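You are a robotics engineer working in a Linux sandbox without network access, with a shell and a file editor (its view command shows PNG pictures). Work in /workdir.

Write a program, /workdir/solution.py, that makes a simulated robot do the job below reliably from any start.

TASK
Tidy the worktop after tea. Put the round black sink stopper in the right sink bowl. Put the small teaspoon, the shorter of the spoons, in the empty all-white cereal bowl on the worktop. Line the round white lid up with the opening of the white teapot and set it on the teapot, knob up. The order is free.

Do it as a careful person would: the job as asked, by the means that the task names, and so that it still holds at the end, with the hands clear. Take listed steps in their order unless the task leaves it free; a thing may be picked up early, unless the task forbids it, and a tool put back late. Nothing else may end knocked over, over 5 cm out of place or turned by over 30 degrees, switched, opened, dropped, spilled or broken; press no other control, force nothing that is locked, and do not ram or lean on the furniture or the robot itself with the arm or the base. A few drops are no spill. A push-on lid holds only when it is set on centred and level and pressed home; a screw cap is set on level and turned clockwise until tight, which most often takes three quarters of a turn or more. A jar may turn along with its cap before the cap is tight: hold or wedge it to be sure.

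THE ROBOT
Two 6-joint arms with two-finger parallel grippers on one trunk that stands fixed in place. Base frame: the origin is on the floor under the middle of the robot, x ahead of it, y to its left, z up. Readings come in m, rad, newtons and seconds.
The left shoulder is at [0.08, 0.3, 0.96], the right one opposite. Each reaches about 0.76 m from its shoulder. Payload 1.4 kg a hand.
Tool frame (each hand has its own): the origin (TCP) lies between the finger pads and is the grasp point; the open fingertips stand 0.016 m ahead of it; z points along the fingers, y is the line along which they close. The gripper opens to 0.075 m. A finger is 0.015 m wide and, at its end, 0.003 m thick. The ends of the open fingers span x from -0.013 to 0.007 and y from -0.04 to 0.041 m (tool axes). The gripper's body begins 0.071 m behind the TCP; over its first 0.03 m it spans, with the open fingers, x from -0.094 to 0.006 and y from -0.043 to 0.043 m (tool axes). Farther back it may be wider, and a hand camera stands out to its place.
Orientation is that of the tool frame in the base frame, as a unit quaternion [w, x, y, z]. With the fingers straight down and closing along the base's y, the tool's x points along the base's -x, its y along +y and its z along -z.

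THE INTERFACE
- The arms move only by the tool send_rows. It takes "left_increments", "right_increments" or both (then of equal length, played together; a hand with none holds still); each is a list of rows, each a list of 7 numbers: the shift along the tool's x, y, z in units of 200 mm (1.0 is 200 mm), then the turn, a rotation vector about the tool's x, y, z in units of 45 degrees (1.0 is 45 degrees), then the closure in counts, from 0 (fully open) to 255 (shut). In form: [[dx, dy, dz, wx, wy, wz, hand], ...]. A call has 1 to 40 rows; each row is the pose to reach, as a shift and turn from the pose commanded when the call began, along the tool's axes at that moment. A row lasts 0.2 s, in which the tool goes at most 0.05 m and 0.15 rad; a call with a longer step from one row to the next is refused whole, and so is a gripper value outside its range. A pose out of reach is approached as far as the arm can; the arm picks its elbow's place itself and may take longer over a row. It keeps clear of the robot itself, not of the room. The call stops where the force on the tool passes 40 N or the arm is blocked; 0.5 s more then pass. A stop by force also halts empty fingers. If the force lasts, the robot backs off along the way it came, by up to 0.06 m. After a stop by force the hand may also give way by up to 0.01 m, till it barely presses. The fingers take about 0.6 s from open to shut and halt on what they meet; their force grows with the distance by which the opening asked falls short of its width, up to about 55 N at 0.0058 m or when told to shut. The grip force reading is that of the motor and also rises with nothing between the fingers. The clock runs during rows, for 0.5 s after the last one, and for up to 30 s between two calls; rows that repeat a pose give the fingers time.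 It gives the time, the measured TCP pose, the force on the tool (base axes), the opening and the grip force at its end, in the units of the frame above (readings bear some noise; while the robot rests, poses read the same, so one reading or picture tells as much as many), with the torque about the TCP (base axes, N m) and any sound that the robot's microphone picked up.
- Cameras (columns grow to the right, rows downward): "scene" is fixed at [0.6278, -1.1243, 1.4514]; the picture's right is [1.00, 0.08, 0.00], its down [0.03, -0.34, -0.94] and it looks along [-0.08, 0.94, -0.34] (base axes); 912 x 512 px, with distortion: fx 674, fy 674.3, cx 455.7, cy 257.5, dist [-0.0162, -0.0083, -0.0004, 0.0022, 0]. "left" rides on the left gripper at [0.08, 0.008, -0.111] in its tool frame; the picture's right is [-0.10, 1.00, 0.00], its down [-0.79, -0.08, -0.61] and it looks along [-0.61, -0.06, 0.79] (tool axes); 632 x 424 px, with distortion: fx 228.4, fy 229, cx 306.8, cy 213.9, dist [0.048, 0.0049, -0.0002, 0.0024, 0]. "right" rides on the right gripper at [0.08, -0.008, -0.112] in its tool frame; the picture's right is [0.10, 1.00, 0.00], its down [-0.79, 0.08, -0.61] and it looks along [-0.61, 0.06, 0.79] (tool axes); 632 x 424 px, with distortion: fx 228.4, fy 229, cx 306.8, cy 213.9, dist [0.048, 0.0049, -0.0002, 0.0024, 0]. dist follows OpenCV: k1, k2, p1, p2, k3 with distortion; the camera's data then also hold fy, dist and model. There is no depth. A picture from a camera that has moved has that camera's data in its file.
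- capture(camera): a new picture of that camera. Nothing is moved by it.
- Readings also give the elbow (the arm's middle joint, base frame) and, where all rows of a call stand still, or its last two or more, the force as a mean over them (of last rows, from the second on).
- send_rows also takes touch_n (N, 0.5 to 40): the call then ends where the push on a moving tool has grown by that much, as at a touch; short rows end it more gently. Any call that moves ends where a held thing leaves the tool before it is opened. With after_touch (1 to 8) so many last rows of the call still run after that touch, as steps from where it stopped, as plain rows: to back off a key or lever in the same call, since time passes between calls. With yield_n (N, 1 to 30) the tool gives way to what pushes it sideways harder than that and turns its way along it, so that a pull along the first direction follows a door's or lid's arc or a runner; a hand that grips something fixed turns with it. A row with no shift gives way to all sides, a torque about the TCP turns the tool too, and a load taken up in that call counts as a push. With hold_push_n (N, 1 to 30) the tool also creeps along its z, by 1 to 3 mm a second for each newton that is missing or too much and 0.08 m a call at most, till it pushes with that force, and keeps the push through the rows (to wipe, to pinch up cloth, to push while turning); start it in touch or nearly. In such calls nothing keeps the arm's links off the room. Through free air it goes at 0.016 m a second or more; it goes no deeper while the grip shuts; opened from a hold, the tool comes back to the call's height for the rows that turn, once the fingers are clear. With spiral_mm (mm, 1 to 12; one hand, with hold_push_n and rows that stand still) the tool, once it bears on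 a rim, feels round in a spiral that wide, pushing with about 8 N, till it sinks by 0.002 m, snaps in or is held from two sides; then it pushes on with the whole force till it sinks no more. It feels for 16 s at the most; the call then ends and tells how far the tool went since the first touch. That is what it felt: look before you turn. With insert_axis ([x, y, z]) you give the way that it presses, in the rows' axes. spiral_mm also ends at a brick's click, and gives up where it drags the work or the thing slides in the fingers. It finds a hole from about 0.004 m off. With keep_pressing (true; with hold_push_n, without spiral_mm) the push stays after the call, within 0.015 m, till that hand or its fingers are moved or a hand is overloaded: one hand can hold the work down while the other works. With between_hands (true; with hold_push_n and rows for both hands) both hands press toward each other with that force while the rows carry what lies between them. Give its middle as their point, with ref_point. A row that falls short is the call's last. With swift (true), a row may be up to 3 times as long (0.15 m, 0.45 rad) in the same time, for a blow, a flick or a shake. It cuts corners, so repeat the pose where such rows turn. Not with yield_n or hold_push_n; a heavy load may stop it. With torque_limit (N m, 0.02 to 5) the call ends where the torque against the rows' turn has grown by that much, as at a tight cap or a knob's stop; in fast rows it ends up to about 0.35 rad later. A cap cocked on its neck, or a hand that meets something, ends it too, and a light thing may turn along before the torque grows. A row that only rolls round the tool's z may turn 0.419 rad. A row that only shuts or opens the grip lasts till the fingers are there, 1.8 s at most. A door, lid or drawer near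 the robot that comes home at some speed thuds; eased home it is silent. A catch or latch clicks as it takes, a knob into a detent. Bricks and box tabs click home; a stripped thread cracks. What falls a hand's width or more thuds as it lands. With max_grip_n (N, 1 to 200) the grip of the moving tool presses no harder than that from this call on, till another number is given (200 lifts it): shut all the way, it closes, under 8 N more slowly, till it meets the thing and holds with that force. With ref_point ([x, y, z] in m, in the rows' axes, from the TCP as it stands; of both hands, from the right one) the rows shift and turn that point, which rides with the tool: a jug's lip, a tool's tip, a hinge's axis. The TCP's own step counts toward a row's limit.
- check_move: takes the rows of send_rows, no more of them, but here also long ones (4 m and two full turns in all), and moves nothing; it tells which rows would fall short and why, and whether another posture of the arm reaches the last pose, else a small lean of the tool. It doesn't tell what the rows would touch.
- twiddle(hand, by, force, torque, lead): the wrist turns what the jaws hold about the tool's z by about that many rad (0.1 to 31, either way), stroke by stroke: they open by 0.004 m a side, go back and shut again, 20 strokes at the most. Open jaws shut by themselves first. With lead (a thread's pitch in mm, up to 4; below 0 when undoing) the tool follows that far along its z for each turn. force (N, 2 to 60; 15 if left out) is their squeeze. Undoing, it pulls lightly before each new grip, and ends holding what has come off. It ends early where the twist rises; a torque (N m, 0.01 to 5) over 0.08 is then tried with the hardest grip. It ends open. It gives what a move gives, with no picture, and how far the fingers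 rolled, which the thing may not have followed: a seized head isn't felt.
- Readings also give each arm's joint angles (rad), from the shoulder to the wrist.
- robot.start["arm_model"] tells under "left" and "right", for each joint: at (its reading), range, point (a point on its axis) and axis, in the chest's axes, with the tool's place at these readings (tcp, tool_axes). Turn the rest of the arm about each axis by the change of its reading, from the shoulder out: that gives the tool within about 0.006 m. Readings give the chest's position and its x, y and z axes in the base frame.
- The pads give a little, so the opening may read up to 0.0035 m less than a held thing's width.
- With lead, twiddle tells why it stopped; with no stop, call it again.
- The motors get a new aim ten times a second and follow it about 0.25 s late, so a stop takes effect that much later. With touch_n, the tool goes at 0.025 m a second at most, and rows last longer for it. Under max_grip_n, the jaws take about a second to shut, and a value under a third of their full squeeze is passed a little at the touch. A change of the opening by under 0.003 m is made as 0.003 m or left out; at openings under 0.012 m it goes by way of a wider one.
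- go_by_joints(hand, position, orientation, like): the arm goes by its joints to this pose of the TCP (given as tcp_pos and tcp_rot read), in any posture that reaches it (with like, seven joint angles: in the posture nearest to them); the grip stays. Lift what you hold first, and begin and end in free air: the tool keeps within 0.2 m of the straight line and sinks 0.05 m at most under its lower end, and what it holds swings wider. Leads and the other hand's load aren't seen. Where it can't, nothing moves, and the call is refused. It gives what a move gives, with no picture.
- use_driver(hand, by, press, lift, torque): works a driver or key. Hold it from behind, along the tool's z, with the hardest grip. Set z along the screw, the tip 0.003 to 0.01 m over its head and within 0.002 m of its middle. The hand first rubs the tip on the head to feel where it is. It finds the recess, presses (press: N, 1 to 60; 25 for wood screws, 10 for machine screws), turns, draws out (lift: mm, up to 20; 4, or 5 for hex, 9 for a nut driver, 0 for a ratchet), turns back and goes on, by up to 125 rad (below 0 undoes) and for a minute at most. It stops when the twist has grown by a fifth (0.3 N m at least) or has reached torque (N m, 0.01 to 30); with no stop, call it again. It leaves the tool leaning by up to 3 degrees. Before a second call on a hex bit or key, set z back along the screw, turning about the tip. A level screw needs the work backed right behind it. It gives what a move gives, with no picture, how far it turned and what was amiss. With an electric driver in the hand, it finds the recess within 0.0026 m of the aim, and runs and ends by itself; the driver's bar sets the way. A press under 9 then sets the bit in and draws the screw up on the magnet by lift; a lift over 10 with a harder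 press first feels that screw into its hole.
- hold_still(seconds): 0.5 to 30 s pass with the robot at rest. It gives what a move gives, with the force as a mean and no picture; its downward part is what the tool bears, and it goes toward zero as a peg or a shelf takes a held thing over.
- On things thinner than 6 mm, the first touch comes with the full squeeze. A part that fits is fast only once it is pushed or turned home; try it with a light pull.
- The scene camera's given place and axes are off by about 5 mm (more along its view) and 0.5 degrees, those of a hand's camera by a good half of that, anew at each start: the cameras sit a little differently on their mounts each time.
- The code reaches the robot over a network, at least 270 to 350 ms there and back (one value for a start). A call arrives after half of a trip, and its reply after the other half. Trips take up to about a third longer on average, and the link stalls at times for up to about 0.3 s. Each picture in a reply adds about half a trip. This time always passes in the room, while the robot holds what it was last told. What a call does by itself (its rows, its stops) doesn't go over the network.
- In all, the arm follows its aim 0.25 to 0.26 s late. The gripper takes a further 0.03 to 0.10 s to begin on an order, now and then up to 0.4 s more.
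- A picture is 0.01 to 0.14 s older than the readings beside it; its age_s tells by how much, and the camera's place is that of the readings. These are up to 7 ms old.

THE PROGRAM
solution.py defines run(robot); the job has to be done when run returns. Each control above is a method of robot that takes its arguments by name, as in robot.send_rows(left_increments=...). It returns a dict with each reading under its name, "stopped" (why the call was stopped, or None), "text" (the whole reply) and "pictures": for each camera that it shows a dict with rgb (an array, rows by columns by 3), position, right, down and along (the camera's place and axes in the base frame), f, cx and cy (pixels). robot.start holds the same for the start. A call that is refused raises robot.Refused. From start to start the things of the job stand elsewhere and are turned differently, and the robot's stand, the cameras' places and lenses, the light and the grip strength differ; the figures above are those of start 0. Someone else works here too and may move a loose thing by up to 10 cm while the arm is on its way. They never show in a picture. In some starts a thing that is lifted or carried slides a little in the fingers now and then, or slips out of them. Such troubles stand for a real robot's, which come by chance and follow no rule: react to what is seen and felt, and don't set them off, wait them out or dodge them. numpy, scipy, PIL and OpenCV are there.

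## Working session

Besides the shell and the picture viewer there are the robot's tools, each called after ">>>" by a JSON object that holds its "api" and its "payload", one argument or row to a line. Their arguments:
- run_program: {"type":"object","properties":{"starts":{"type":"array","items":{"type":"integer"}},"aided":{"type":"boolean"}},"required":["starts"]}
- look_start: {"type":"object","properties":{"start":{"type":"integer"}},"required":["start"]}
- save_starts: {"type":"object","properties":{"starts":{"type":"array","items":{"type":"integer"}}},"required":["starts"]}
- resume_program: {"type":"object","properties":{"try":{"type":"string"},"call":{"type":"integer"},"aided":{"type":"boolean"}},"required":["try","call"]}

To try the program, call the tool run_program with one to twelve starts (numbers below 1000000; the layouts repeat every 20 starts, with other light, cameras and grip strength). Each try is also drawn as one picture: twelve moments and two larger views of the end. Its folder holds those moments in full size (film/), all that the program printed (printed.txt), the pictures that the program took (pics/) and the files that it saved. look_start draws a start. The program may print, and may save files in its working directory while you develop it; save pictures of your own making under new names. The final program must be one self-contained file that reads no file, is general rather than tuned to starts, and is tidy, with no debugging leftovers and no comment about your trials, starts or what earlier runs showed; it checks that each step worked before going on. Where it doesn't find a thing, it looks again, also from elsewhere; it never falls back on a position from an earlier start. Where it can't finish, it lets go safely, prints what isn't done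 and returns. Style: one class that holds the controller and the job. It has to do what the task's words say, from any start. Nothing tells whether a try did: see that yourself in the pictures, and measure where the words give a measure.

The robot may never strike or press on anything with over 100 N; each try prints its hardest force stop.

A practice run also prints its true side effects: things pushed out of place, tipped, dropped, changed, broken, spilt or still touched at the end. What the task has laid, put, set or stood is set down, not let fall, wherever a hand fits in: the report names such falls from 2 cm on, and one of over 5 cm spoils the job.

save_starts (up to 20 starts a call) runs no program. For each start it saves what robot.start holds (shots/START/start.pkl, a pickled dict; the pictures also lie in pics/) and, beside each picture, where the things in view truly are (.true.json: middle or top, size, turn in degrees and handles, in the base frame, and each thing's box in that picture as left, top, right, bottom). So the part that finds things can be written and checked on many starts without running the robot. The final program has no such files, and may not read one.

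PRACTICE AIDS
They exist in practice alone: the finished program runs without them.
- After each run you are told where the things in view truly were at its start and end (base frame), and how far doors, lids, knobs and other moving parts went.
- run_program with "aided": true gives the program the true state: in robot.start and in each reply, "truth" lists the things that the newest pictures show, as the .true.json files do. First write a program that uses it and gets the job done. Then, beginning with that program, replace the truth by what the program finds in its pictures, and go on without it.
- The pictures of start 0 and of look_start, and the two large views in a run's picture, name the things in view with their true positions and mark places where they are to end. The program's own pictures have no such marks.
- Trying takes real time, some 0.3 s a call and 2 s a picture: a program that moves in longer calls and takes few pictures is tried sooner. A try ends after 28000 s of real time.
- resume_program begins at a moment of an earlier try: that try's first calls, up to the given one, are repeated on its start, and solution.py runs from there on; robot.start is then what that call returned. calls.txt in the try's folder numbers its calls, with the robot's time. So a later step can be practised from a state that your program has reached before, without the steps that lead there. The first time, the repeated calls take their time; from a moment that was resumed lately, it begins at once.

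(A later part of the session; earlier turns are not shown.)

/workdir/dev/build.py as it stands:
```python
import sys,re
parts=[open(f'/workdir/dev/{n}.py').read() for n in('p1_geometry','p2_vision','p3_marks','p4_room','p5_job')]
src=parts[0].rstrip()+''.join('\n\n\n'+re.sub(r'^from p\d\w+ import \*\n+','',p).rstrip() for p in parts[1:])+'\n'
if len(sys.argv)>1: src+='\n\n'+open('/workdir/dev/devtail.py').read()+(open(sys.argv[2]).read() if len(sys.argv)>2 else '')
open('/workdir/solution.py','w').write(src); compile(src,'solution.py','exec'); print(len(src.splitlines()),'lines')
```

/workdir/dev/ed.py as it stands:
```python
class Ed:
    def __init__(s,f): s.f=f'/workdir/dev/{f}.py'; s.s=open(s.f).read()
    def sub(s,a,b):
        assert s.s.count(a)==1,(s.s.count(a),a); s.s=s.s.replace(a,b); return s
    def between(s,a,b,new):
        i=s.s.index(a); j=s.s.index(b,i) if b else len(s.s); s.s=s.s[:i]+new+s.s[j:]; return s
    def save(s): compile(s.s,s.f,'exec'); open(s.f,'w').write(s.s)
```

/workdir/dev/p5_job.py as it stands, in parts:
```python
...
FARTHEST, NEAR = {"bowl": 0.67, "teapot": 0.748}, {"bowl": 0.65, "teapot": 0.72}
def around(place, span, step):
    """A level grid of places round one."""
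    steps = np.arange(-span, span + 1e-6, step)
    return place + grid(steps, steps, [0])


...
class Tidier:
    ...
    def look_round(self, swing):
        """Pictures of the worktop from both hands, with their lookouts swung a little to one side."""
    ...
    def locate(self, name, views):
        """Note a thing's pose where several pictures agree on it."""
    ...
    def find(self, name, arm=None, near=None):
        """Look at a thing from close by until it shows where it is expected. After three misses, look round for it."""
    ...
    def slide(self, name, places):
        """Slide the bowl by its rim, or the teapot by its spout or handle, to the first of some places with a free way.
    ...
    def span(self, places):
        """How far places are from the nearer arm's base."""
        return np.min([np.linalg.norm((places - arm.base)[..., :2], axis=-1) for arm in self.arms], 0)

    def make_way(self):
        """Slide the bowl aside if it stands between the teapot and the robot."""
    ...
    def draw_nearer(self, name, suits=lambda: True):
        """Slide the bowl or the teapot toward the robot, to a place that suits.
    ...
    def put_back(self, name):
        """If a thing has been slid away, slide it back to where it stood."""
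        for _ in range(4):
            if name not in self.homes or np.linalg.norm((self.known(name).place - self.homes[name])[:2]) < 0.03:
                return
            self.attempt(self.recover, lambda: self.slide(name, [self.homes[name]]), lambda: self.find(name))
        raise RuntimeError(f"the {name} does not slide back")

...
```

View /workdir/dev/m.png

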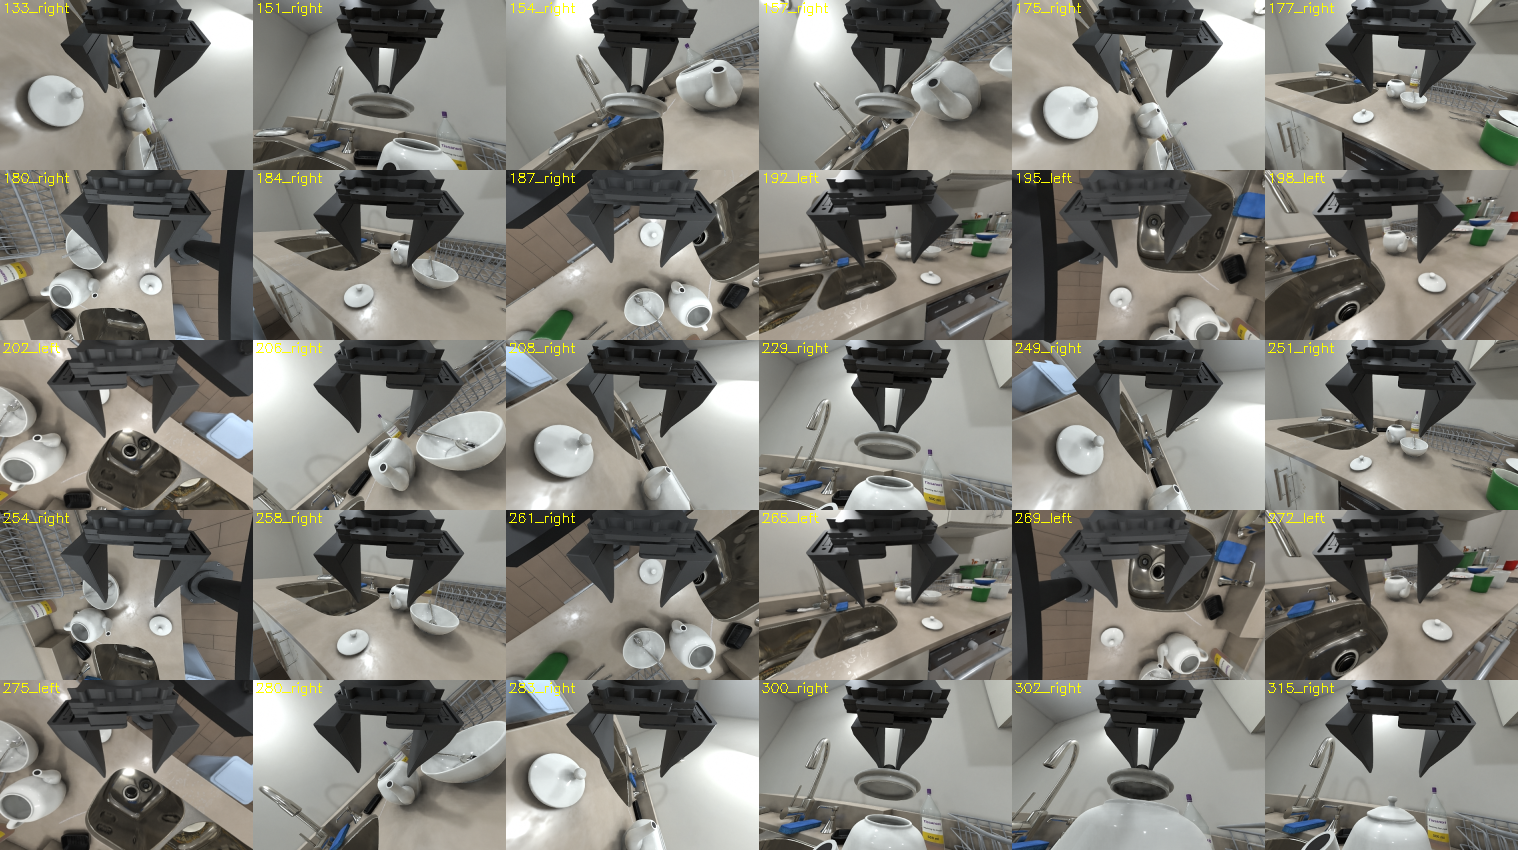

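```bash
cd /workdir/dev; cat > e2.py <<'E'
from ed import Ed
e=Ed('p5_job')
e.between('''    def draw_nearer(self''','''    def put_back(self''','''    def draw_nearer(self, name, suits=lambda: True):
        """Slide the bowl or the teapot toward the robot, to a place that suits, if there is a way.

        The teapot goes lengthwise if it can, lest it swing round. Only a look round shows how it is turned."""
        def look_afresh():
            if name == "teapot":
                self.locate(name, self.look_round(self.random.uniform(-0.1, 0.1)))
            self.find(name)
            return self.things[name]

        def would_suit(place):
            self.things[name] = Record(place=place, rot=thing.rot)
            verdict, self.things[name] = suits(), thing
            return verdict

        thing = look_afresh()
        if self.span(thing.place) < NEAR[name] and suits():
            return
        places = around(thing.place, 0.15, 0.015)
        places = places[(self.span(places) < NEAR[name]) & (np.linalg.norm(places - thing.place, axis=1) > 0.025)]
        effort = np.linalg.norm((places - thing.place) @ thing.rot * [1, 4 if name == "teapot" else 1, 1], axis=1)
        if self.slide(name, filter(would_suit, places[np.argsort(effort)[:40]])):
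            if self.span(look_afresh().place) > FARTHEST[name]:
                raise RuntimeError(f"the {name} has not come near enough")
        elif name == "teapot":
            self.make_way()

''')
e.save()
E
python e2.py; awk 'length>139' p[1-5]_*.py; time python t66.py; time python t64.py bowl 3
```

```text
('w', 'bow:r h-15 t51 l14 m1.8 [ 0.   -0.06] | the teapot is out  | tea:l h-9 t67 l0 m1.0 [-0.06 -0.  ] | lid m3.4 | tea:l h-9 t67 l0 m1.3 [0.06 0.  ] | bow:r h-15 t51 l14 m1.8 [0.   0.06]')
.s.s........s.s....sssss..ss..XssXs...s...sws.....sssX...s........ss.ss.s..s..s........s..........s.
X 6,0 t[ 0.811 -0.054] y-17 b[ 0.589 -0.247] the teapot is out  | the teapot is out  | the teapot is out 
X 6,3 t[ 0.805 -0.071] y-27 b[ 0.712 -0.332] the teapot is out  | the teapot is out  | the teapot is out 
w 8,3 t[ 0.796 -0.028] y3 b[ 0.686 -0.153] bow:r h-15 t51 l14 m1.8 [ 0.   -0.06] | the teapot is out  | tea:r h12 t67 l0 m0.5 [-0.08 -0.  ] | lid m3.3 | tea:r h12 t67 l0 m0.9 [0.08 0.  ] | bow:r h-15 t51 l14 m1.8 [0.   0.06]
X 10,3 t[ 0.81  -0.055] y161 b[ 0.648 -0.19 ] bow:r h-15 t51 l14 m1.8 [ 0.   -0.04] | the teapot is out  | the teapot is out  | the teapot is out  | bow:r h-15 t51 l14 m1.8 [0.   0.04]
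BBB...BBB..........BB....................B.........B.B...BBB
B 0 [ 0.747 -0.159] y-100 bow:r h-25 t66 l14 m1.3 6cm | spo m1.9 | bow:r h-10 t66 l14 m1.7 6cm 1s
B 0 [ 0.743 -0.175] y-89 bow:r h-29 t61 l14 m1.5 5cm | spo m1.9 | bow:r h-14 t66 l14 m1.7 5cm 1s
B 0 [ 0.764 -0.157] y-107 bow:r h-32 t71 l14 m0.4 8cm | spo m1.9 | bow:r h-17 t71 l14 m0.8 8cm 1s
B 2 [ 0.759 -0.235] y-105 bow:r h-15 t66 l14 m1.0 7cm | spo m2.3 | bow:r h-15 t66 l14 m1.7 7cm 1s
B 2 [ 0.738 -0.259] y-104 bow:r h-14 t61 l14 m1.8 3cm | spo m2.0 | bow:r h-29 t61 l14 m1.8 3cm 1s
B 2 [ 0.77  -0.247] y-87 bow:r h48 t66 l-14 m0.8 8cm | spo m2.3 | bow:r h-27 t66 l14 m1.6 8cm 1s
B 6 [ 0.76  -0.223] y78 bow:r h-27 t66 l14 m1.7 6cm | spo m2.5 | bow:r h-27 t66 l14 m1.7 6cm 2s
B 6 [ 0.744 -0.328] y75 bow:r h-30 t61 l14 m1.8 5cm | spo m2.6 | bow:r h-30 t61 l14 m1.8 5cm 2s
B 13 [ 0.72  -0.162] y167 bow:r h-13 t61 l14 m1.8 3cm | spo m-4.7 | bow:r h-13 t61 l14 m1.8 3cm 2s
B 17 [ 0.741 -0.321] y81 bow:r h-24 t61 l14 m1.8 5cm | spo m2.0 | bow:r h-24 t61 l14 m1.8 5cm 1s
B 17 [ 0.751 -0.227] y62 bow:r h-13 t66 l14 m1.7 5cm | spo m1.9 | bow:r h-13 t66 l14 m1.7 5cm 1s
B 19 [ 0.734 -0.124] y-98 bow:r h-23 t66 l14 m1.7 5cm | spo m2.6 | bow:r h-8 t66 l14 m1.7 5cm 3s
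B 19 [ 0.761 -0.127] y-107 bow:r h-17 t71 l14 m0.8 8cm | spo m2.6 | bow:r h-17 t71 l14 m0.8 8cm 3s
B 19 [ 0.757 -0.152] y-79 bow:r h41 t66 l-14 m1.5 7cm | spo m2.8 | bow:r h-19 t66 l14 m1.6 7cm 2s
real	3m36.247s
user	6m34.955s
sys	0m4.407s

real	0m30.184s
user	0m56.915s
sys	0m0.905s
```

```bash
cd /workdir/dev; python build.py; cp ../solution.py ../solution_clean_v5.py
```

```text
1520 lines
```

>>> {"api": "run_program", "payload": {
  "starts": [6010,6031,6052,6073,6094,6115,6136,6157,6178,6199]
}}

```text
start 6010: the program ran to its end; ended at 331 s after 152 calls; force stops 0; side effects: none; picture: runs/034_start6010/film.png
truly, at the start (base frame, m): sink stopper middle [0.421, 0.276, 0.918], turned -163.0 degrees; teaspoon middle [0.452, -0.228, 0.917], turned -119.0 degrees; cereal bowl middle [0.646, -0.27, 0.944], turned 82.0 degrees; teapot lid middle [0.445, -0.005, 0.93], turned -161.0 degrees; teapot middle [0.739, -0.061, 0.969], turned 176.0 degrees; dishwasher program dial middle [0.39, -0.271, 0.777], turned to 0.0 degrees (shut 0.0, open 240.0); dishwasher start button middle [0.399, -0.549, 0.771], slid to -0.0 (shut 0.0, open 0.002); dirty mug middle [0.53, -0.568, 0.957], turned -90.0 degrees; right sink cupboard door middle [0.411, 0.169, 0.495], turned to 0.0 degrees (shut 0.0, open 100.0); dishwasher door middle [0.436, -0.311, 0.467], turned to -0.0 degrees (shut 0.0, open 88.0); dirty fork middle [0.672, -0.54, 0.921], turned -86.0 degrees
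truly, at the end (base frame, m): sink stopper middle [0.598, 0.187, 0.694], turned 177.0 degrees; right sink bowl top [0.675, 0.227, 0.686], turned -90.0 degrees; cereal bowl middle [0.646, -0.27, 0.944], turned 82.0 degrees; teapot lid middle [0.736, -0.06, 1.039], turned -164.0 degrees; teapot middle [0.738, -0.062, 0.969], turned 176.0 degrees; dishwasher program dial middle [0.39, -0.271, 0.777], turned to 0.0 degrees (shut 0.0, open 240.0); dirty mug middle [0.53, -0.568, 0.957], turned -90.0 degrees; dishwasher power button middle [0.399, -0.213, 0.771], slid to -0.0 (shut 0.0, open 0.002); dishwasher start button middle [0.399, -0.549, 0.771], slid to -0.0 (shut 0.0, open 0.002); dirty mug middle [0.51, -0.718, 0.957], turned -90.0 degrees
truly, parts that move: dishwasher program dial turns from 0 (shut) to 240 (open) degrees: 0 at the start, 0 to 0 on the way, 0 at the end; dishwasher start button slides from 0 (shut) to 2 (open) mm: -0 at the start, -0 to -0 on the way, -0 at the end; right sink cupboard door turns from 0 (shut) to 100 (open) degrees: 0 at the start, 0 to 0 on the way, 0 at the end; dishwasher door turns from 0 (shut) to 88 (open) degrees: -0 at the start, -0 to -0 on the way, -0 at the end; dishwasher power button slides from 0 (shut) to 2 (open) mm: -0 at the start, -0 to -0 on the way, -0 at the end; disposer button slides from 0 (shut) to 6 (open) mm: -0 at the start, -0 to -0 on the way, -0 at the end; tap spout turns from -50 (shut) to 50 (open) degrees: 50 at the start, 50 to 50 on the way, 50 at the end; tap lever turns from 0 (shut) to 30 (open) degrees: 0 at the start, 0 to 0 on the way, 0 at the end
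Done.

start 6031: the program ran to its end; ended at 298 s after 139 calls; force stops 0; side effects: none; picture: runs/034_start6031/film.png
truly, at the start (base frame, m): sink stopper middle [0.418, 0.281, 0.918], turned -171.0 degrees; teaspoon middle [0.468, -0.281, 0.917], turned -159.0 degrees; cereal bowl middle [0.65, -0.262, 0.944], turned 82.0 degrees; teapot lid middle [0.448, -0.039, 0.93], turned -86.0 degrees; teapot middle [0.696, -0.06, 0.969], turned 0.0 degrees; dishwasher program dial middle [0.39, -0.271, 0.777], turned to 0.0 degrees (shut 0.0, open 240.0); dishwasher start button middle [0.399, -0.549, 0.771], slid to -0.0 (shut 0.0, open 0.002); dirty mug middle [0.53, -0.568, 0.957], turned -90.0 degrees; left sink cupboard door middle [0.411, 0.523, 0.495], turned to 0.0 degrees (shut 0.0, open 88.0); dishwasher door middle [0.436, -0.311, 0.467], turned to -0.0 degrees (shut 0.0, open 88.0)
truly, at the end (base frame, m): sink stopper middle [0.608, 0.189, 0.694], turned -165.0 degrees; right sink bowl top [0.675, 0.227, 0.686], turned -90.0 degrees; cereal bowl middle [0.65, -0.262, 0.944], turned 82.0 degrees; teapot lid middle [0.701, -0.061, 1.039], turned -50.0 degrees; teapot middle [0.696, -0.06, 0.969], turned 0.0 degrees; dishwasher program dial middle [0.39, -0.271, 0.777], turned to 0.0 degrees (shut 0.0, open 240.0); dirty mug middle [0.53, -0.568, 0.957], turned -90.0 degrees; dishwasher power button middle [0.399, -0.213, 0.771], slid to -0.0 (shut 0.0, open 0.002); dishwasher start button middle [0.399, -0.549, 0.771], slid to -0.0 (shut 0.0, open 0.002); dirty mug middle [0.51, -0.718, 0.957], turned -90.0 degrees
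truly, parts that move: dishwasher program dial turns from 0 (shut) to 240 (open) degrees: 0 at the start, 0 to 0 on the way, 0 at the end; dishwasher start button slides from 0 (shut) to 2 (open) mm: -0 at the start, -0 to -0 on the way, -0 at the end; left sink cupboard door turns from 0 (shut) to 88 (open) degrees: 0 at the start, 0 to 0 on the way, 0 at the end; dishwasher door turns from 0 (shut) to 88 (open) degrees: -0 at the start, -0 to -0 on the way, -0 at the end; dishwasher power button slides from 0 (shut) to 2 (open) mm: -0 at the start, -0 to -0 on the way, -0 at the end; tap spout turns from -50 (shut) to 50 (open) degrees: 50 at the start, 50 to 50 on the way, 50 at the end; tap lever turns from 0 (shut) to 30 (open) degrees: 0 at the start, 0 to 0 on the way, 0 at the end; soap pump slides from 0 (shut) to 14 (open) mm: -0 at the start, -0 to -0 on the way, -0 at the end
Done.

start 6052: the program ran to its end; ended at 311 s after 140 calls; force stops 0; side effects: none; picture: runs/034_start6052/film.png
truly, at the start (base frame, m): sink stopper middle [0.394, 0.309, 0.918], turned 5.0 degrees; teaspoon middle [0.365, -0.156, 0.917], turned -121.0 degrees; cereal bowl middle [0.602, -0.216, 0.944], turned -171.0 degrees; teapot lid middle [0.403, 0.096, 0.93], turned 45.0 degrees; teapot middle [0.646, 0.04, 0.969], turned 0.0 degrees; dirty mug middle [0.48, -0.468, 0.957], turned -90.0 degrees; dirty mug middle [0.46, -0.618, 0.957], turned -90.0 degrees; dishwasher start button middle [0.349, -0.449, 0.771], slid to -0.0 (shut 0.0, open 0.002); dishwasher program dial middle [0.34, -0.171, 0.777], turned to 0.0 degrees (shut 0.0, open 240.0); dirty fork middle [0.622, -0.44, 0.921], turned -86.0 degrees; dirty spoon middle [0.668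, -0.445, 0.919], turned -95.0 degrees; dishwasher power button middle [0.349, -0.113, 0.771], slid to -0.0 (shut 0.0, open 0.002)
truly, at the end (base frame, m): sink stopper middle [0.544, 0.325, 0.694], turned 0.0 degrees; right sink bowl top [0.625, 0.327, 0.686], turned -90.0 degrees; teaspoon middle [0.623, -0.201, 0.957], turned -134.0 degrees; cereal bowl middle [0.602, -0.216, 0.944], turned -171.0 degrees; teapot lid middle [0.65, 0.037, 1.039], turned 42.0 degrees; teapot middle [0.646, 0.04, 0.969], turned 0.0 degrees; dirty mug middle [0.48, -0.468, 0.957], turned -90.0 degrees; dishwasher start button middle [0.349, -0.449, 0.771], slid to -0.0 (shut 0.0, open 0.002); dirty mug middle [0.46, -0.618, 0.957], turned -90.0 degrees; dishwasher program dial middle [0.34, -0.171, 0.777], turned to 0.0 degrees (shut 0.0, open 240.0); dishwasher power button middle [0.349, -0.113, 0.771], slid to -0.0 (shut 0.0, open 0.002); dirty fork middle [0.622, -0.44, 0.921], turned -86.0 degrees; dirty spoon middle [0.668, -0.445, 0.919], turned -95.0 degrees
truly, parts that move: dishwasher start button slides from 0 (shut) to 2 (open) mm: -0 at the start, -0 to -0 on the way, -0 at the end; dishwasher program dial turns from 0 (shut) to 240 (open) degrees: 0 at the start, 0 to 0 on the way, 0 at the end; dishwasher power button slides from 0 (shut) to 2 (open) mm: -0 at the start, -0 to -0 on the way, -0 at the end; disposer button slides from 0 (shut) to 6 (open) mm: -0 at the start, -0 to -0 on the way, -0 at the end; tap spout turns from -50 (shut) to 50 (open) degrees: 50 at the start, 50 to 50 on the way, 50 at the end; soap pump slides from 0 (shut) to 14 (open) mm: -0 at the start, -0 to -0 on the way, -0 at the end; soap pump collar turns from 0 (shut) to 70 (open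) degrees: 0 at the start, 0 to 0 on the way, 0 at the end; tap heat knob turns from 0 (shut) to 60 (open) degrees: 0 at the start, 0 to 0 on the way, 0 at the end
Done.

start 6073: the program ran to its end; ended at 310 s after 145 calls; force stops 0; side effects: none; picture: runs/034_start6073/film.png
truly, at the start (base frame, m): sink stopper middle [0.423, 0.233, 0.918], turned -65.0 degrees; right sink bowl top [0.675, 0.277, 0.686], turned -90.0 degrees; teaspoon middle [0.457, -0.192, 0.917], turned 5.0 degrees; cereal bowl middle [0.658, -0.172, 0.944], turned 177.0 degrees; teapot lid middle [0.421, 0.069, 0.93], turned 87.0 degrees; teapot middle [0.696, -0.01, 0.969], turned 0.0 degrees; dishwasher program dial middle [0.39, -0.221, 0.777], turned to 0.0 degrees (shut 0.0, open 240.0); dishwasher power button middle [0.399, -0.163, 0.771], slid to -0.0 (shut 0.0, open 0.002); dishwasher start button middle [0.399, -0.499, 0.771], slid to -0.0 (shut 0.0, open 0.002); dirty mug middle [0.53, -0.518, 0.957], turned -90.0 degrees; right sink cupboard door middle [0.411, 0.219, 0.495], turned to 0.0 degrees (shut 0.0, open 100.0); dirty mug middle [0.51, -0.668, 0.957], turned -90.0 degrees; dirty fork middle [0.672, -0.49, 0.921], turned -86.0 degrees; dishwasher door middle [0.436, -0.261, 0.467], turned to -0.0 degrees (shut 0.0, open 88.0)
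truly, at the end (base frame, m): sink stopper middle [0.606, 0.278, 0.694], turned 0.0 degrees; right sink bowl top [0.675, 0.277, 0.686], turned -90.0 degrees; teaspoon middle [0.632, -0.193, 0.958], turned 23.0 degrees; cereal bowl middle [0.658, -0.172, 0.944], turned 177.0 degrees; teapot lid middle [0.7, -0.01, 1.039], turned 67.0 degrees; teapot middle [0.696, -0.01, 0.969], turned 0.0 degrees; dirty mug middle [0.53, -0.518, 0.957], turned -90.0 degrees; dishwasher start button middle [0.399, -0.499, 0.771], slid to -0.0 (shut 0.0, open 0.002); dishwasher program dial middle [0.39, -0.221, 0.777], turned to 0.0 degrees (shut 0.0, open 240.0); dishwasher power button middle [0.399, -0.163, 0.771], slid to -0.0 (shut 0.0, open 0.002); dirty mug middle [0.51, -0.668, 0.957], turned -90.0 degrees
truly, parts that move: dishwasher program dial turns from 0 (shut) to 240 (open) degrees: 0 at the start, 0 to 0 on the way, 0 at the end; dishwasher power button slides from 0 (shut) to 2 (open) mm: -0 at the start, -0 to -0 on the way, -0 at the end; dishwasher start button slides from 0 (shut) to 2 (open) mm: -0 at the start, -0 to -0 on the way, -0 at the end; right sink cupboard door turns from 0 (shut) to 100 (open) degrees: 0 at the start, 0 to 0 on the way, 0 at the end; dishwasher door turns from 0 (shut) to 88 (open) degrees: -0 at the start, -0 to -0 on the way, -0 at the end; tap spout turns from -50 (shut) to 50 (open) degrees: 50 at the start, 50 to 50 on the way, 50 at the end; tap lever turns from 0 (shut) to 30 (open) degrees: 0 at the start, 0 to 0 on the way, 0 at the end; tap heat knob turns from 0 (shut) to 60 (open) degrees: 0 at the start, 0 to 0 on the way, 0 at the end
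Done.

start 6094: the program ran to its end; ended at 343 s after 154 calls; force stops 0; side effects: none; picture: runs/034_start6094/film.png
truly, at the start (base frame, m): sink stopper middle [0.416, 0.218, 0.918], turned 5.0 degrees; teaspoon middle [0.464, -0.22, 0.917], turned -51.0 degrees; cereal bowl middle [0.619, -0.203, 0.944], turned -82.0 degrees; teapot lid middle [0.446, -0.07, 0.93], turned -172.0 degrees; teapot middle [0.676, 0.013, 0.969], turned 165.0 degrees; dishwasher program dial middle [0.39, -0.221, 0.777], turned to 0.0 degrees (shut 0.0, open 240.0); dishwasher power button middle [0.399, -0.163, 0.771], slid to -0.0 (shut 0.0, open 0.002); dishwasher start button middle [0.399, -0.499, 0.771], slid to -0.0 (shut 0.0, open 0.002); dirty mug middle [0.53, -0.518, 0.957], turned -90.0 degrees; right sink cupboard door middle [0.411, 0.219, 0.495], turned to 0.0 degrees (shut 0.0, open 100.0); dirty mug middle [0.51, -0.668, 0.957], turned -90.0 degrees; dirty fork middle [0.672, -0.49, 0.921], turned -86.0 degrees; dishwasher door middle [0.436, -0.261, 0.467], turned to -0.0 degrees (shut 0.0, open 88.0)
truly, at the end (base frame, m): teaspoon middle [0.595, -0.221, 0.958], turned 26.0 degrees; cereal bowl middle [0.619, -0.203, 0.944], turned -82.0 degrees; teapot lid middle [0.673, 0.016, 1.039], turned 177.0 degrees; teapot middle [0.676, 0.013, 0.969], turned 166.0 degrees; dirty mug middle [0.53, -0.518, 0.957], turned -90.0 degrees; dishwasher program dial middle [0.39, -0.221, 0.777], turned to 0.0 degrees (shut 0.0, open 240.0); dishwasher start button middle [0.399, -0.499, 0.771], slid to -0.0 (shut 0.0, open 0.002); dishwasher power button middle [0.399, -0.163, 0.771], slid to -0.0 (shut 0.0, open 0.002); dirty mug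 middle [0.51, -0.668, 0.957], turned -90.0 degrees
truly, parts that move: dishwasher program dial turns from 0 (shut) to 240 (open) degrees: 0 at the start, 0 to 0 on the way, 0 at the end; dishwasher power button slides from 0 (shut) to 2 (open) mm: -0 at the start, -0 to -0 on the way, -0 at the end; dishwasher start button slides from 0 (shut) to 2 (open) mm: -0 at the start, -0 to -0 on the way, -0 at the end; right sink cupboard door turns from 0 (shut) to 100 (open) degrees: 0 at the start, 0 to 0 on the way, 0 at the end; dishwasher door turns from 0 (shut) to 88 (open) degrees: -0 at the start, -0 to -0 on the way, -0 at the end; tap spout turns from -50 (shut) to 50 (open) degrees: 50 at the start, 50 to 50 on the way, 50 at the end; soap pump slides from 0 (shut) to 14 (open) mm: -0 at the start, -0 to -0 on the way, -0 at the end; soap pump collar turns from 0 (shut) to 70 (open) degrees: 0 at the start, 0 to 0 on the way, 0 at the end
Done.

start 6115: the program ran to its end; ended at 308 s after 140 calls; force stops 0; side effects: none; picture: runs/034_start6115/film.png
truly, at the start (base frame, m): sink stopper middle [0.425, 0.155, 0.918], turned -174.0 degrees; teaspoon middle [0.431, -0.216, 0.917], turned -151.0 degrees; cereal bowl middle [0.621, -0.285, 0.944], turned -59.0 degrees; teapot lid middle [0.462, -0.09, 0.93], turned -27.0 degrees; teapot middle [0.708, -0.083, 0.969], turned 179.0 degrees; dishwasher program dial middle [0.39, -0.271, 0.777], turned to 0.0 degrees (shut 0.0, open 240.0); dishwasher start button middle [0.399, -0.549, 0.771], slid to -0.0 (shut 0.0, open 0.002); dirty mug middle [0.53, -0.568, 0.957], turned -90.0 degrees; right sink cupboard door middle [0.411, 0.169, 0.495], turned to 0.0 degrees (shut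 0.0, open 100.0); dishwasher door middle [0.436, -0.311, 0.467], turned to -0.0 degrees (shut 0.0, open 88.0); dirty fork middle [0.672, -0.54, 0.921], turned -86.0 degrees
truly, at the end (base frame, m): sink stopper middle [0.59, 0.185, 0.694], turned -165.0 degrees; right sink bowl top [0.675, 0.227, 0.686], turned -90.0 degrees; cereal bowl middle [0.621, -0.285, 0.944], turned -59.0 degrees; teapot lid middle [0.705, -0.085, 1.039], turned -16.0 degrees; teapot middle [0.708, -0.083, 0.969], turned 180.0 degrees; dishwasher program dial middle [0.39, -0.271, 0.777], turned to 0.0 degrees (shut 0.0, open 240.0); dirty mug middle [0.53, -0.568, 0.957], turned -90.0 degrees; dishwasher power button middle [0.399, -0.213, 0.771], slid to -0.0 (shut 0.0, open 0.002); dishwasher start button middle [0.399, -0.549, 0.771], slid to -0.0 (shut 0.0, open 0.002); dirty mug middle [0.51, -0.718, 0.957], turned -90.0 degrees
truly, parts that move: dishwasher program dial turns from 0 (shut) to 240 (open) degrees: 0 at the start, 0 to 0 on the way, 0 at the end; dishwasher start button slides from 0 (shut) to 2 (open) mm: -0 at the start, -0 to -0 on the way, -0 at the end; right sink cupboard door turns from 0 (shut) to 100 (open) degrees: 0 at the start, 0 to 0 on the way, 0 at the end; dishwasher door turns from 0 (shut) to 88 (open) degrees: -0 at the start, -0 to -0 on the way, -0 at the end; dishwasher power button slides from 0 (shut) to 2 (open) mm: -0 at the start, -0 to -0 on the way, -0 at the end; tap spout turns from -50 (shut) to 50 (open) degrees: 50 at the start, 50 to 50 on the way, 50 at the end; soap pump slides from 0 (shut) to 14 (open) mm: -0 at the start, -0 to -0 on the way, -0 at the end; tap lever turns from 0 (shut) to 30 (open) degrees: 0 at the start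, 0 to 0 on the way, 0 at the end
Done.

start 6136: the program ran to its end; ended at 310 s after 143 calls; force stops 0; side effects: none; picture: runs/034_start6136/film.png
truly, at the start (base frame, m): sink stopper middle [0.402, 0.206, 0.918], turned 6.0 degrees; right sink bowl top [0.625, 0.277, 0.686], turned -90.0 degrees; teaspoon middle [0.401, -0.193, 0.917], turned -101.0 degrees; cereal bowl middle [0.571, -0.219, 0.944], turned 8.0 degrees; teapot lid middle [0.444, 0.018, 0.93], turned 162.0 degrees; teapot middle [0.644, -0.01, 0.969], turned 175.0 degrees; dirty mug middle [0.48, -0.518, 0.957], turned -90.0 degrees; dishwasher start button middle [0.349, -0.499, 0.771], slid to -0.0 (shut 0.0, open 0.002); dirty mug middle [0.46, -0.668, 0.957], turned -90.0 degrees; dishwasher program dial middle [0.34, -0.221, 0.777], turned to 0.0 degrees (shut 0.0, open 240.0); dirty fork middle [0.622, -0.49, 0.921], turned -86.0 degrees; dishwasher power button middle [0.349, -0.163, 0.771], slid to -0.0 (shut 0.0, open 0.002); dirty spoon middle [0.668, -0.495, 0.919], turned -95.0 degrees
truly, at the end (base frame, m): sink stopper middle [0.537, 0.237, 0.694], turned 16.0 degrees; right sink bowl top [0.625, 0.277, 0.686], turned -90.0 degrees; teaspoon middle [0.587, -0.197, 0.957], turned -120.0 degrees; cereal bowl middle [0.571, -0.219, 0.944], turned 8.0 degrees; teapot lid middle [0.639, -0.011, 1.039], turned -178.0 degrees; teapot middle [0.644, -0.01, 0.969], turned 175.0 degrees; dirty mug middle [0.48, -0.518, 0.957], turned -90.0 degrees; dishwasher start button middle [0.349, -0.499, 0.771], slid to -0.0 (shut 0.0, open 0.002); dishwasher program dial middle [0.34, -0.221, 0.777], turned to 0.0 degrees (shut 0.0, open 240.0); dirty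 mug middle [0.46, -0.668, 0.957], turned -90.0 degrees; dishwasher power button middle [0.349, -0.163, 0.771], slid to -0.0 (shut 0.0, open 0.002); dirty fork middle [0.622, -0.49, 0.921], turned -86.0 degrees
truly, parts that move: dishwasher start button slides from 0 (shut) to 2 (open) mm: -0 at the start, -0 to -0 on the way, -0 at the end; dishwasher program dial turns from 0 (shut) to 240 (open) degrees: 0 at the start, 0 to 0 on the way, 0 at the end; dishwasher power button slides from 0 (shut) to 2 (open) mm: -0 at the start, -0 to -0 on the way, -0 at the end; disposer button slides from 0 (shut) to 6 (open) mm: -0 at the start, -0 to -0 on the way, -0 at the end; tap spout turns from -50 (shut) to 50 (open) degrees: 50 at the start, 50 to 50 on the way, 50 at the end; soap pump slides from 0 (shut) to 14 (open) mm: -0 at the start, -0 to -0 on the way, -0 at the end; soap pump collar turns from 0 (shut) to 70 (open) degrees: 0 at the start, 0 to 0 on the way, 0 at the end; tap lever turns from 0 (shut) to 30 (open) degrees: 0 at the start, 0 to 0 on the way, 0 at the end
Done.

start 6157: the program ran to its end; ended at 327 s after 145 calls; force stops 0; side effects: none; picture: runs/034_start6157/film.png
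truly, at the start (base frame, m): sink stopper middle [0.493, 0.148, 0.918], turned -4.0 degrees; teaspoon middle [0.524, -0.227, 0.917], turned 89.0 degrees; cereal bowl middle [0.679, -0.255, 0.944], turned 79.0 degrees; teapot lid middle [0.464, -0.042, 0.93], turned -176.0 degrees; teapot middle [0.696, -0.044, 0.969], turned 158.0 degrees; dishwasher program dial middle [0.44, -0.271, 0.777], turned to 0.0 degrees (shut 0.0, open 240.0); dishwasher power button middle [0.449, -0.213, 0.771], slid to -0.0 (shut 0.0, open 0.002); dishwasher start button middle [0.449, -0.549, 0.771], slid to -0.0 (shut 0.0, open 0.002); dirty mug middle [0.58, -0.568, 0.957], turned -90.0 degrees; right sink cupboard door middle [0.461, 0.169, 0.495], turned to 0.0 degrees (shut 0.0, open 100.0)
truly, at the end (base frame, m): sink stopper middle [0.669, 0.186, 0.694], turned 15.0 degrees; right sink bowl top [0.725, 0.227, 0.686], turned -90.0 degrees; teaspoon middle [0.709, -0.246, 0.957], turned 173.0 degrees; cereal bowl middle [0.679, -0.255, 0.944], turned 79.0 degrees; teapot lid middle [0.695, -0.045, 1.039], turned 164.0 degrees; teapot middle [0.696, -0.044, 0.969], turned 158.0 degrees; dishwasher program dial middle [0.44, -0.271, 0.777], turned to 0.0 degrees (shut 0.0, open 240.0); dishwasher power button middle [0.449, -0.213, 0.771], slid to -0.0 (shut 0.0, open 0.002); dirty mug middle [0.58, -0.568, 0.957], turned -90.0 degrees; dishwasher start button middle [0.449, -0.549, 0.771], slid to -0.0 (shut 0.0, open 0.002)
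truly, parts that move: dishwasher program dial turns from 0 (shut) to 240 (open) degrees: 0 at the start, 0 to 0 on the way, 0 at the end; dishwasher power button slides from 0 (shut) to 2 (open) mm: -0 at the start, -0 to -0 on the way, -0 at the end; dishwasher start button slides from 0 (shut) to 2 (open) mm: -0 at the start, -0 to -0 on the way, -0 at the end; right sink cupboard door turns from 0 (shut) to 100 (open) degrees: 0 at the start, 0 to 0 on the way, 0 at the end; soap pump slides from 0 (shut) to 14 (open) mm: -0 at the start, -0 to -0 on the way, -0 at the end; soap pump collar turns from 0 (shut) to 70 (open) degrees: 0 at the start, 0 to 0 on the way, 0 at the end; tap lever turns from 0 (shut) to 30 (open) degrees: 0 at the start, 0 to 0 on the way, 0 at the end; tap heat knob turns from 0 (shut) to 60 (open) degrees: 0 at the start, 0 to 0 on the way, 0 at the end
Done.

start 6178: the program ran to its end; ended at 309 s after 143 calls; force stops 0; side effects: none; picture: runs/034_start6178/film.png
truly, at the start (base frame, m): sink stopper middle [0.426, 0.192, 0.918], turned -125.0 degrees; teaspoon middle [0.465, -0.26, 0.917], turned -66.0 degrees; cereal bowl middle [0.642, -0.324, 0.944], turned 105.0 degrees; teapot lid middle [0.43, -0.037, 0.93], turned 77.0 degrees; teapot middle [0.678, -0.08, 0.969], turned 171.0 degrees; dishwasher program dial middle [0.39, -0.321, 0.777], turned to 0.0 degrees (shut 0.0, open 240.0); dishwasher power button middle [0.399, -0.263, 0.771], slid to -0.0 (shut 0.0, open 0.002); dishwasher start button middle [0.399, -0.599, 0.771], slid to -0.0 (shut 0.0, open 0.002); dirty mug middle [0.53, -0.618, 0.957], turned -90.0 degrees; left sink cupboard door middle [0.411, 0.473, 0.495], turned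 to 0.0 degrees (shut 0.0, open 88.0); dishwasher door middle [0.436, -0.361, 0.467], turned to -0.0 degrees (shut 0.0, open 88.0); right sink cupboard door middle [0.411, 0.119, 0.495], turned to 0.0 degrees (shut 0.0, open 100.0)
truly, at the end (base frame, m): sink stopper middle [0.603, 0.136, 0.694], turned -165.0 degrees; right sink bowl top [0.675, 0.177, 0.686], turned -90.0 degrees; cereal bowl middle [0.642, -0.324, 0.944], turned 105.0 degrees; teapot lid middle [0.674, -0.081, 1.039], turned 58.0 degrees; teapot middle [0.678, -0.08, 0.969], turned 171.0 degrees; dishwasher program dial middle [0.39, -0.321, 0.777], turned to 0.0 degrees (shut 0.0, open 240.0); dishwasher power button middle [0.399, -0.263, 0.771], slid to -0.0 (shut 0.0, open 0.002); dirty mug middle [0.53, -0.618, 0.957], turned -90.0 degrees; dishwasher start button middle [0.399, -0.599, 0.771], slid to -0.0 (shut 0.0, open 0.002)
truly, parts that move: dishwasher program dial turns from 0 (shut) to 240 (open) degrees: 0 at the start, 0 to 0 on the way, 0 at the end; dishwasher power button slides from 0 (shut) to 2 (open) mm: -0 at the start, -0 to -0 on the way, -0 at the end; dishwasher start button slides from 0 (shut) to 2 (open) mm: -0 at the start, -0 to -0 on the way, -0 at the end; left sink cupboard door turns from 0 (shut) to 88 (open) degrees: 0 at the start, 0 to 0 on the way, 0 at the end; dishwasher door turns from 0 (shut) to 88 (open) degrees: -0 at the start, -0 to -0 on the way, -0 at the end; right sink cupboard door turns from 0 (shut) to 100 (open) degrees: 0 at the start, 0 to 0 on the way, 0 at the end; disposer button slides from 0 (shut) to 6 (open) mm: -0 at the start, -0 to -0 on the way, -0 at the end; tap spout turns from -50 (shut) to 50 (open) degrees: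 50 at the start, 50 to 50 on the way, 50 at the end
Done.

start 6199: the program ran to its end; ended at 324 s after 149 calls; force stops 0; side effects: none; picture: runs/034_start6199/film.png
truly, at the start (base frame, m): sink stopper middle [0.436, 0.284, 0.918], turned -36.0 degrees; teaspoon middle [0.506, -0.172, 0.917], turned 172.0 degrees; cereal bowl middle [0.7, -0.18, 0.944], turned -90.0 degrees; teapot lid middle [0.451, 0.085, 0.93], turned 111.0 degrees; teapot middle [0.701, 0.033, 0.969], turned 178.0 degrees; dishwasher program dial middle [0.39, -0.221, 0.777], turned to 0.0 degrees (shut 0.0, open 240.0); dishwasher power button middle [0.399, -0.163, 0.771], slid to -0.0 (shut 0.0, open 0.002); dishwasher start button middle [0.399, -0.499, 0.771], slid to -0.0 (shut 0.0, open 0.002); dirty mug middle [0.53, -0.518, 0.957], turned -90.0 degrees; right sink cupboard door middle [0.411, 0.219, 0.495], turned to 0.0 degrees (shut 0.0, open 100.0); dirty mug middle [0.51, -0.668, 0.957], turned -90.0 degrees; dirty fork middle [0.672, -0.49, 0.921], turned -86.0 degrees; dishwasher door middle [0.436, -0.261, 0.467], turned to -0.0 degrees (shut 0.0, open 88.0)
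truly, at the end (base frame, m): sink stopper middle [0.59, 0.319, 0.694], turned -14.0 degrees; right sink bowl top [0.675, 0.277, 0.686], turned -90.0 degrees; teaspoon middle [0.726, -0.175, 0.956], turned -165.0 degrees; cereal bowl middle [0.7, -0.18, 0.944], turned -90.0 degrees; teapot lid middle [0.699, 0.034, 1.039], turned 143.0 degrees; teapot middle [0.701, 0.033, 0.969], turned 178.0 degrees; dirty mug middle [0.53, -0.518, 0.957], turned -90.0 degrees; dishwasher program dial middle [0.39, -0.221, 0.777], turned to 0.0 degrees (shut 0.0, open 240.0); dishwasher start button middle [0.399, -0.499, 0.771], slid to -0.0 (shut 0.0, open 0.002); dishwasher power button middle [0.399, -0.163, 0.771], slid to -0.0 (shut 0.0, open 0.002); dirty mug middle [0.51, -0.668, 0.957], turned -90.0 degrees
truly, parts that move: dishwasher program dial turns from 0 (shut) to 240 (open) degrees: 0 at the start, 0 to 0 on the way, 0 at the end; dishwasher power button slides from 0 (shut) to 2 (open) mm: -0 at the start, -0 to -0 on the way, -0 at the end; dishwasher start button slides from 0 (shut) to 2 (open) mm: -0 at the start, -0 to -0 on the way, -0 at the end; right sink cupboard door turns from 0 (shut) to 100 (open) degrees: 0 at the start, 0 to 0 on the way, 0 at the end; dishwasher door turns from 0 (shut) to 88 (open) degrees: -0 at the start, -0 to -0 on the way, -0 at the end; tap spout turns from -50 (shut) to 50 (open) degrees: 50 at the start, 50 to 50 on the way, 50 at the end; tap lever turns from 0 (shut) to 30 (open) degrees: 0 at the start, 0 to 0 on the way, 0 at the end; tap heat knob turns from 0 (shut) to 60 (open) degrees: 0 at the start, 0 to 0 on the way, 0 at the end
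Done.
```

```bash
cd /workdir/dev; python ends.py 34 && echo ok
```

```text
ok
```

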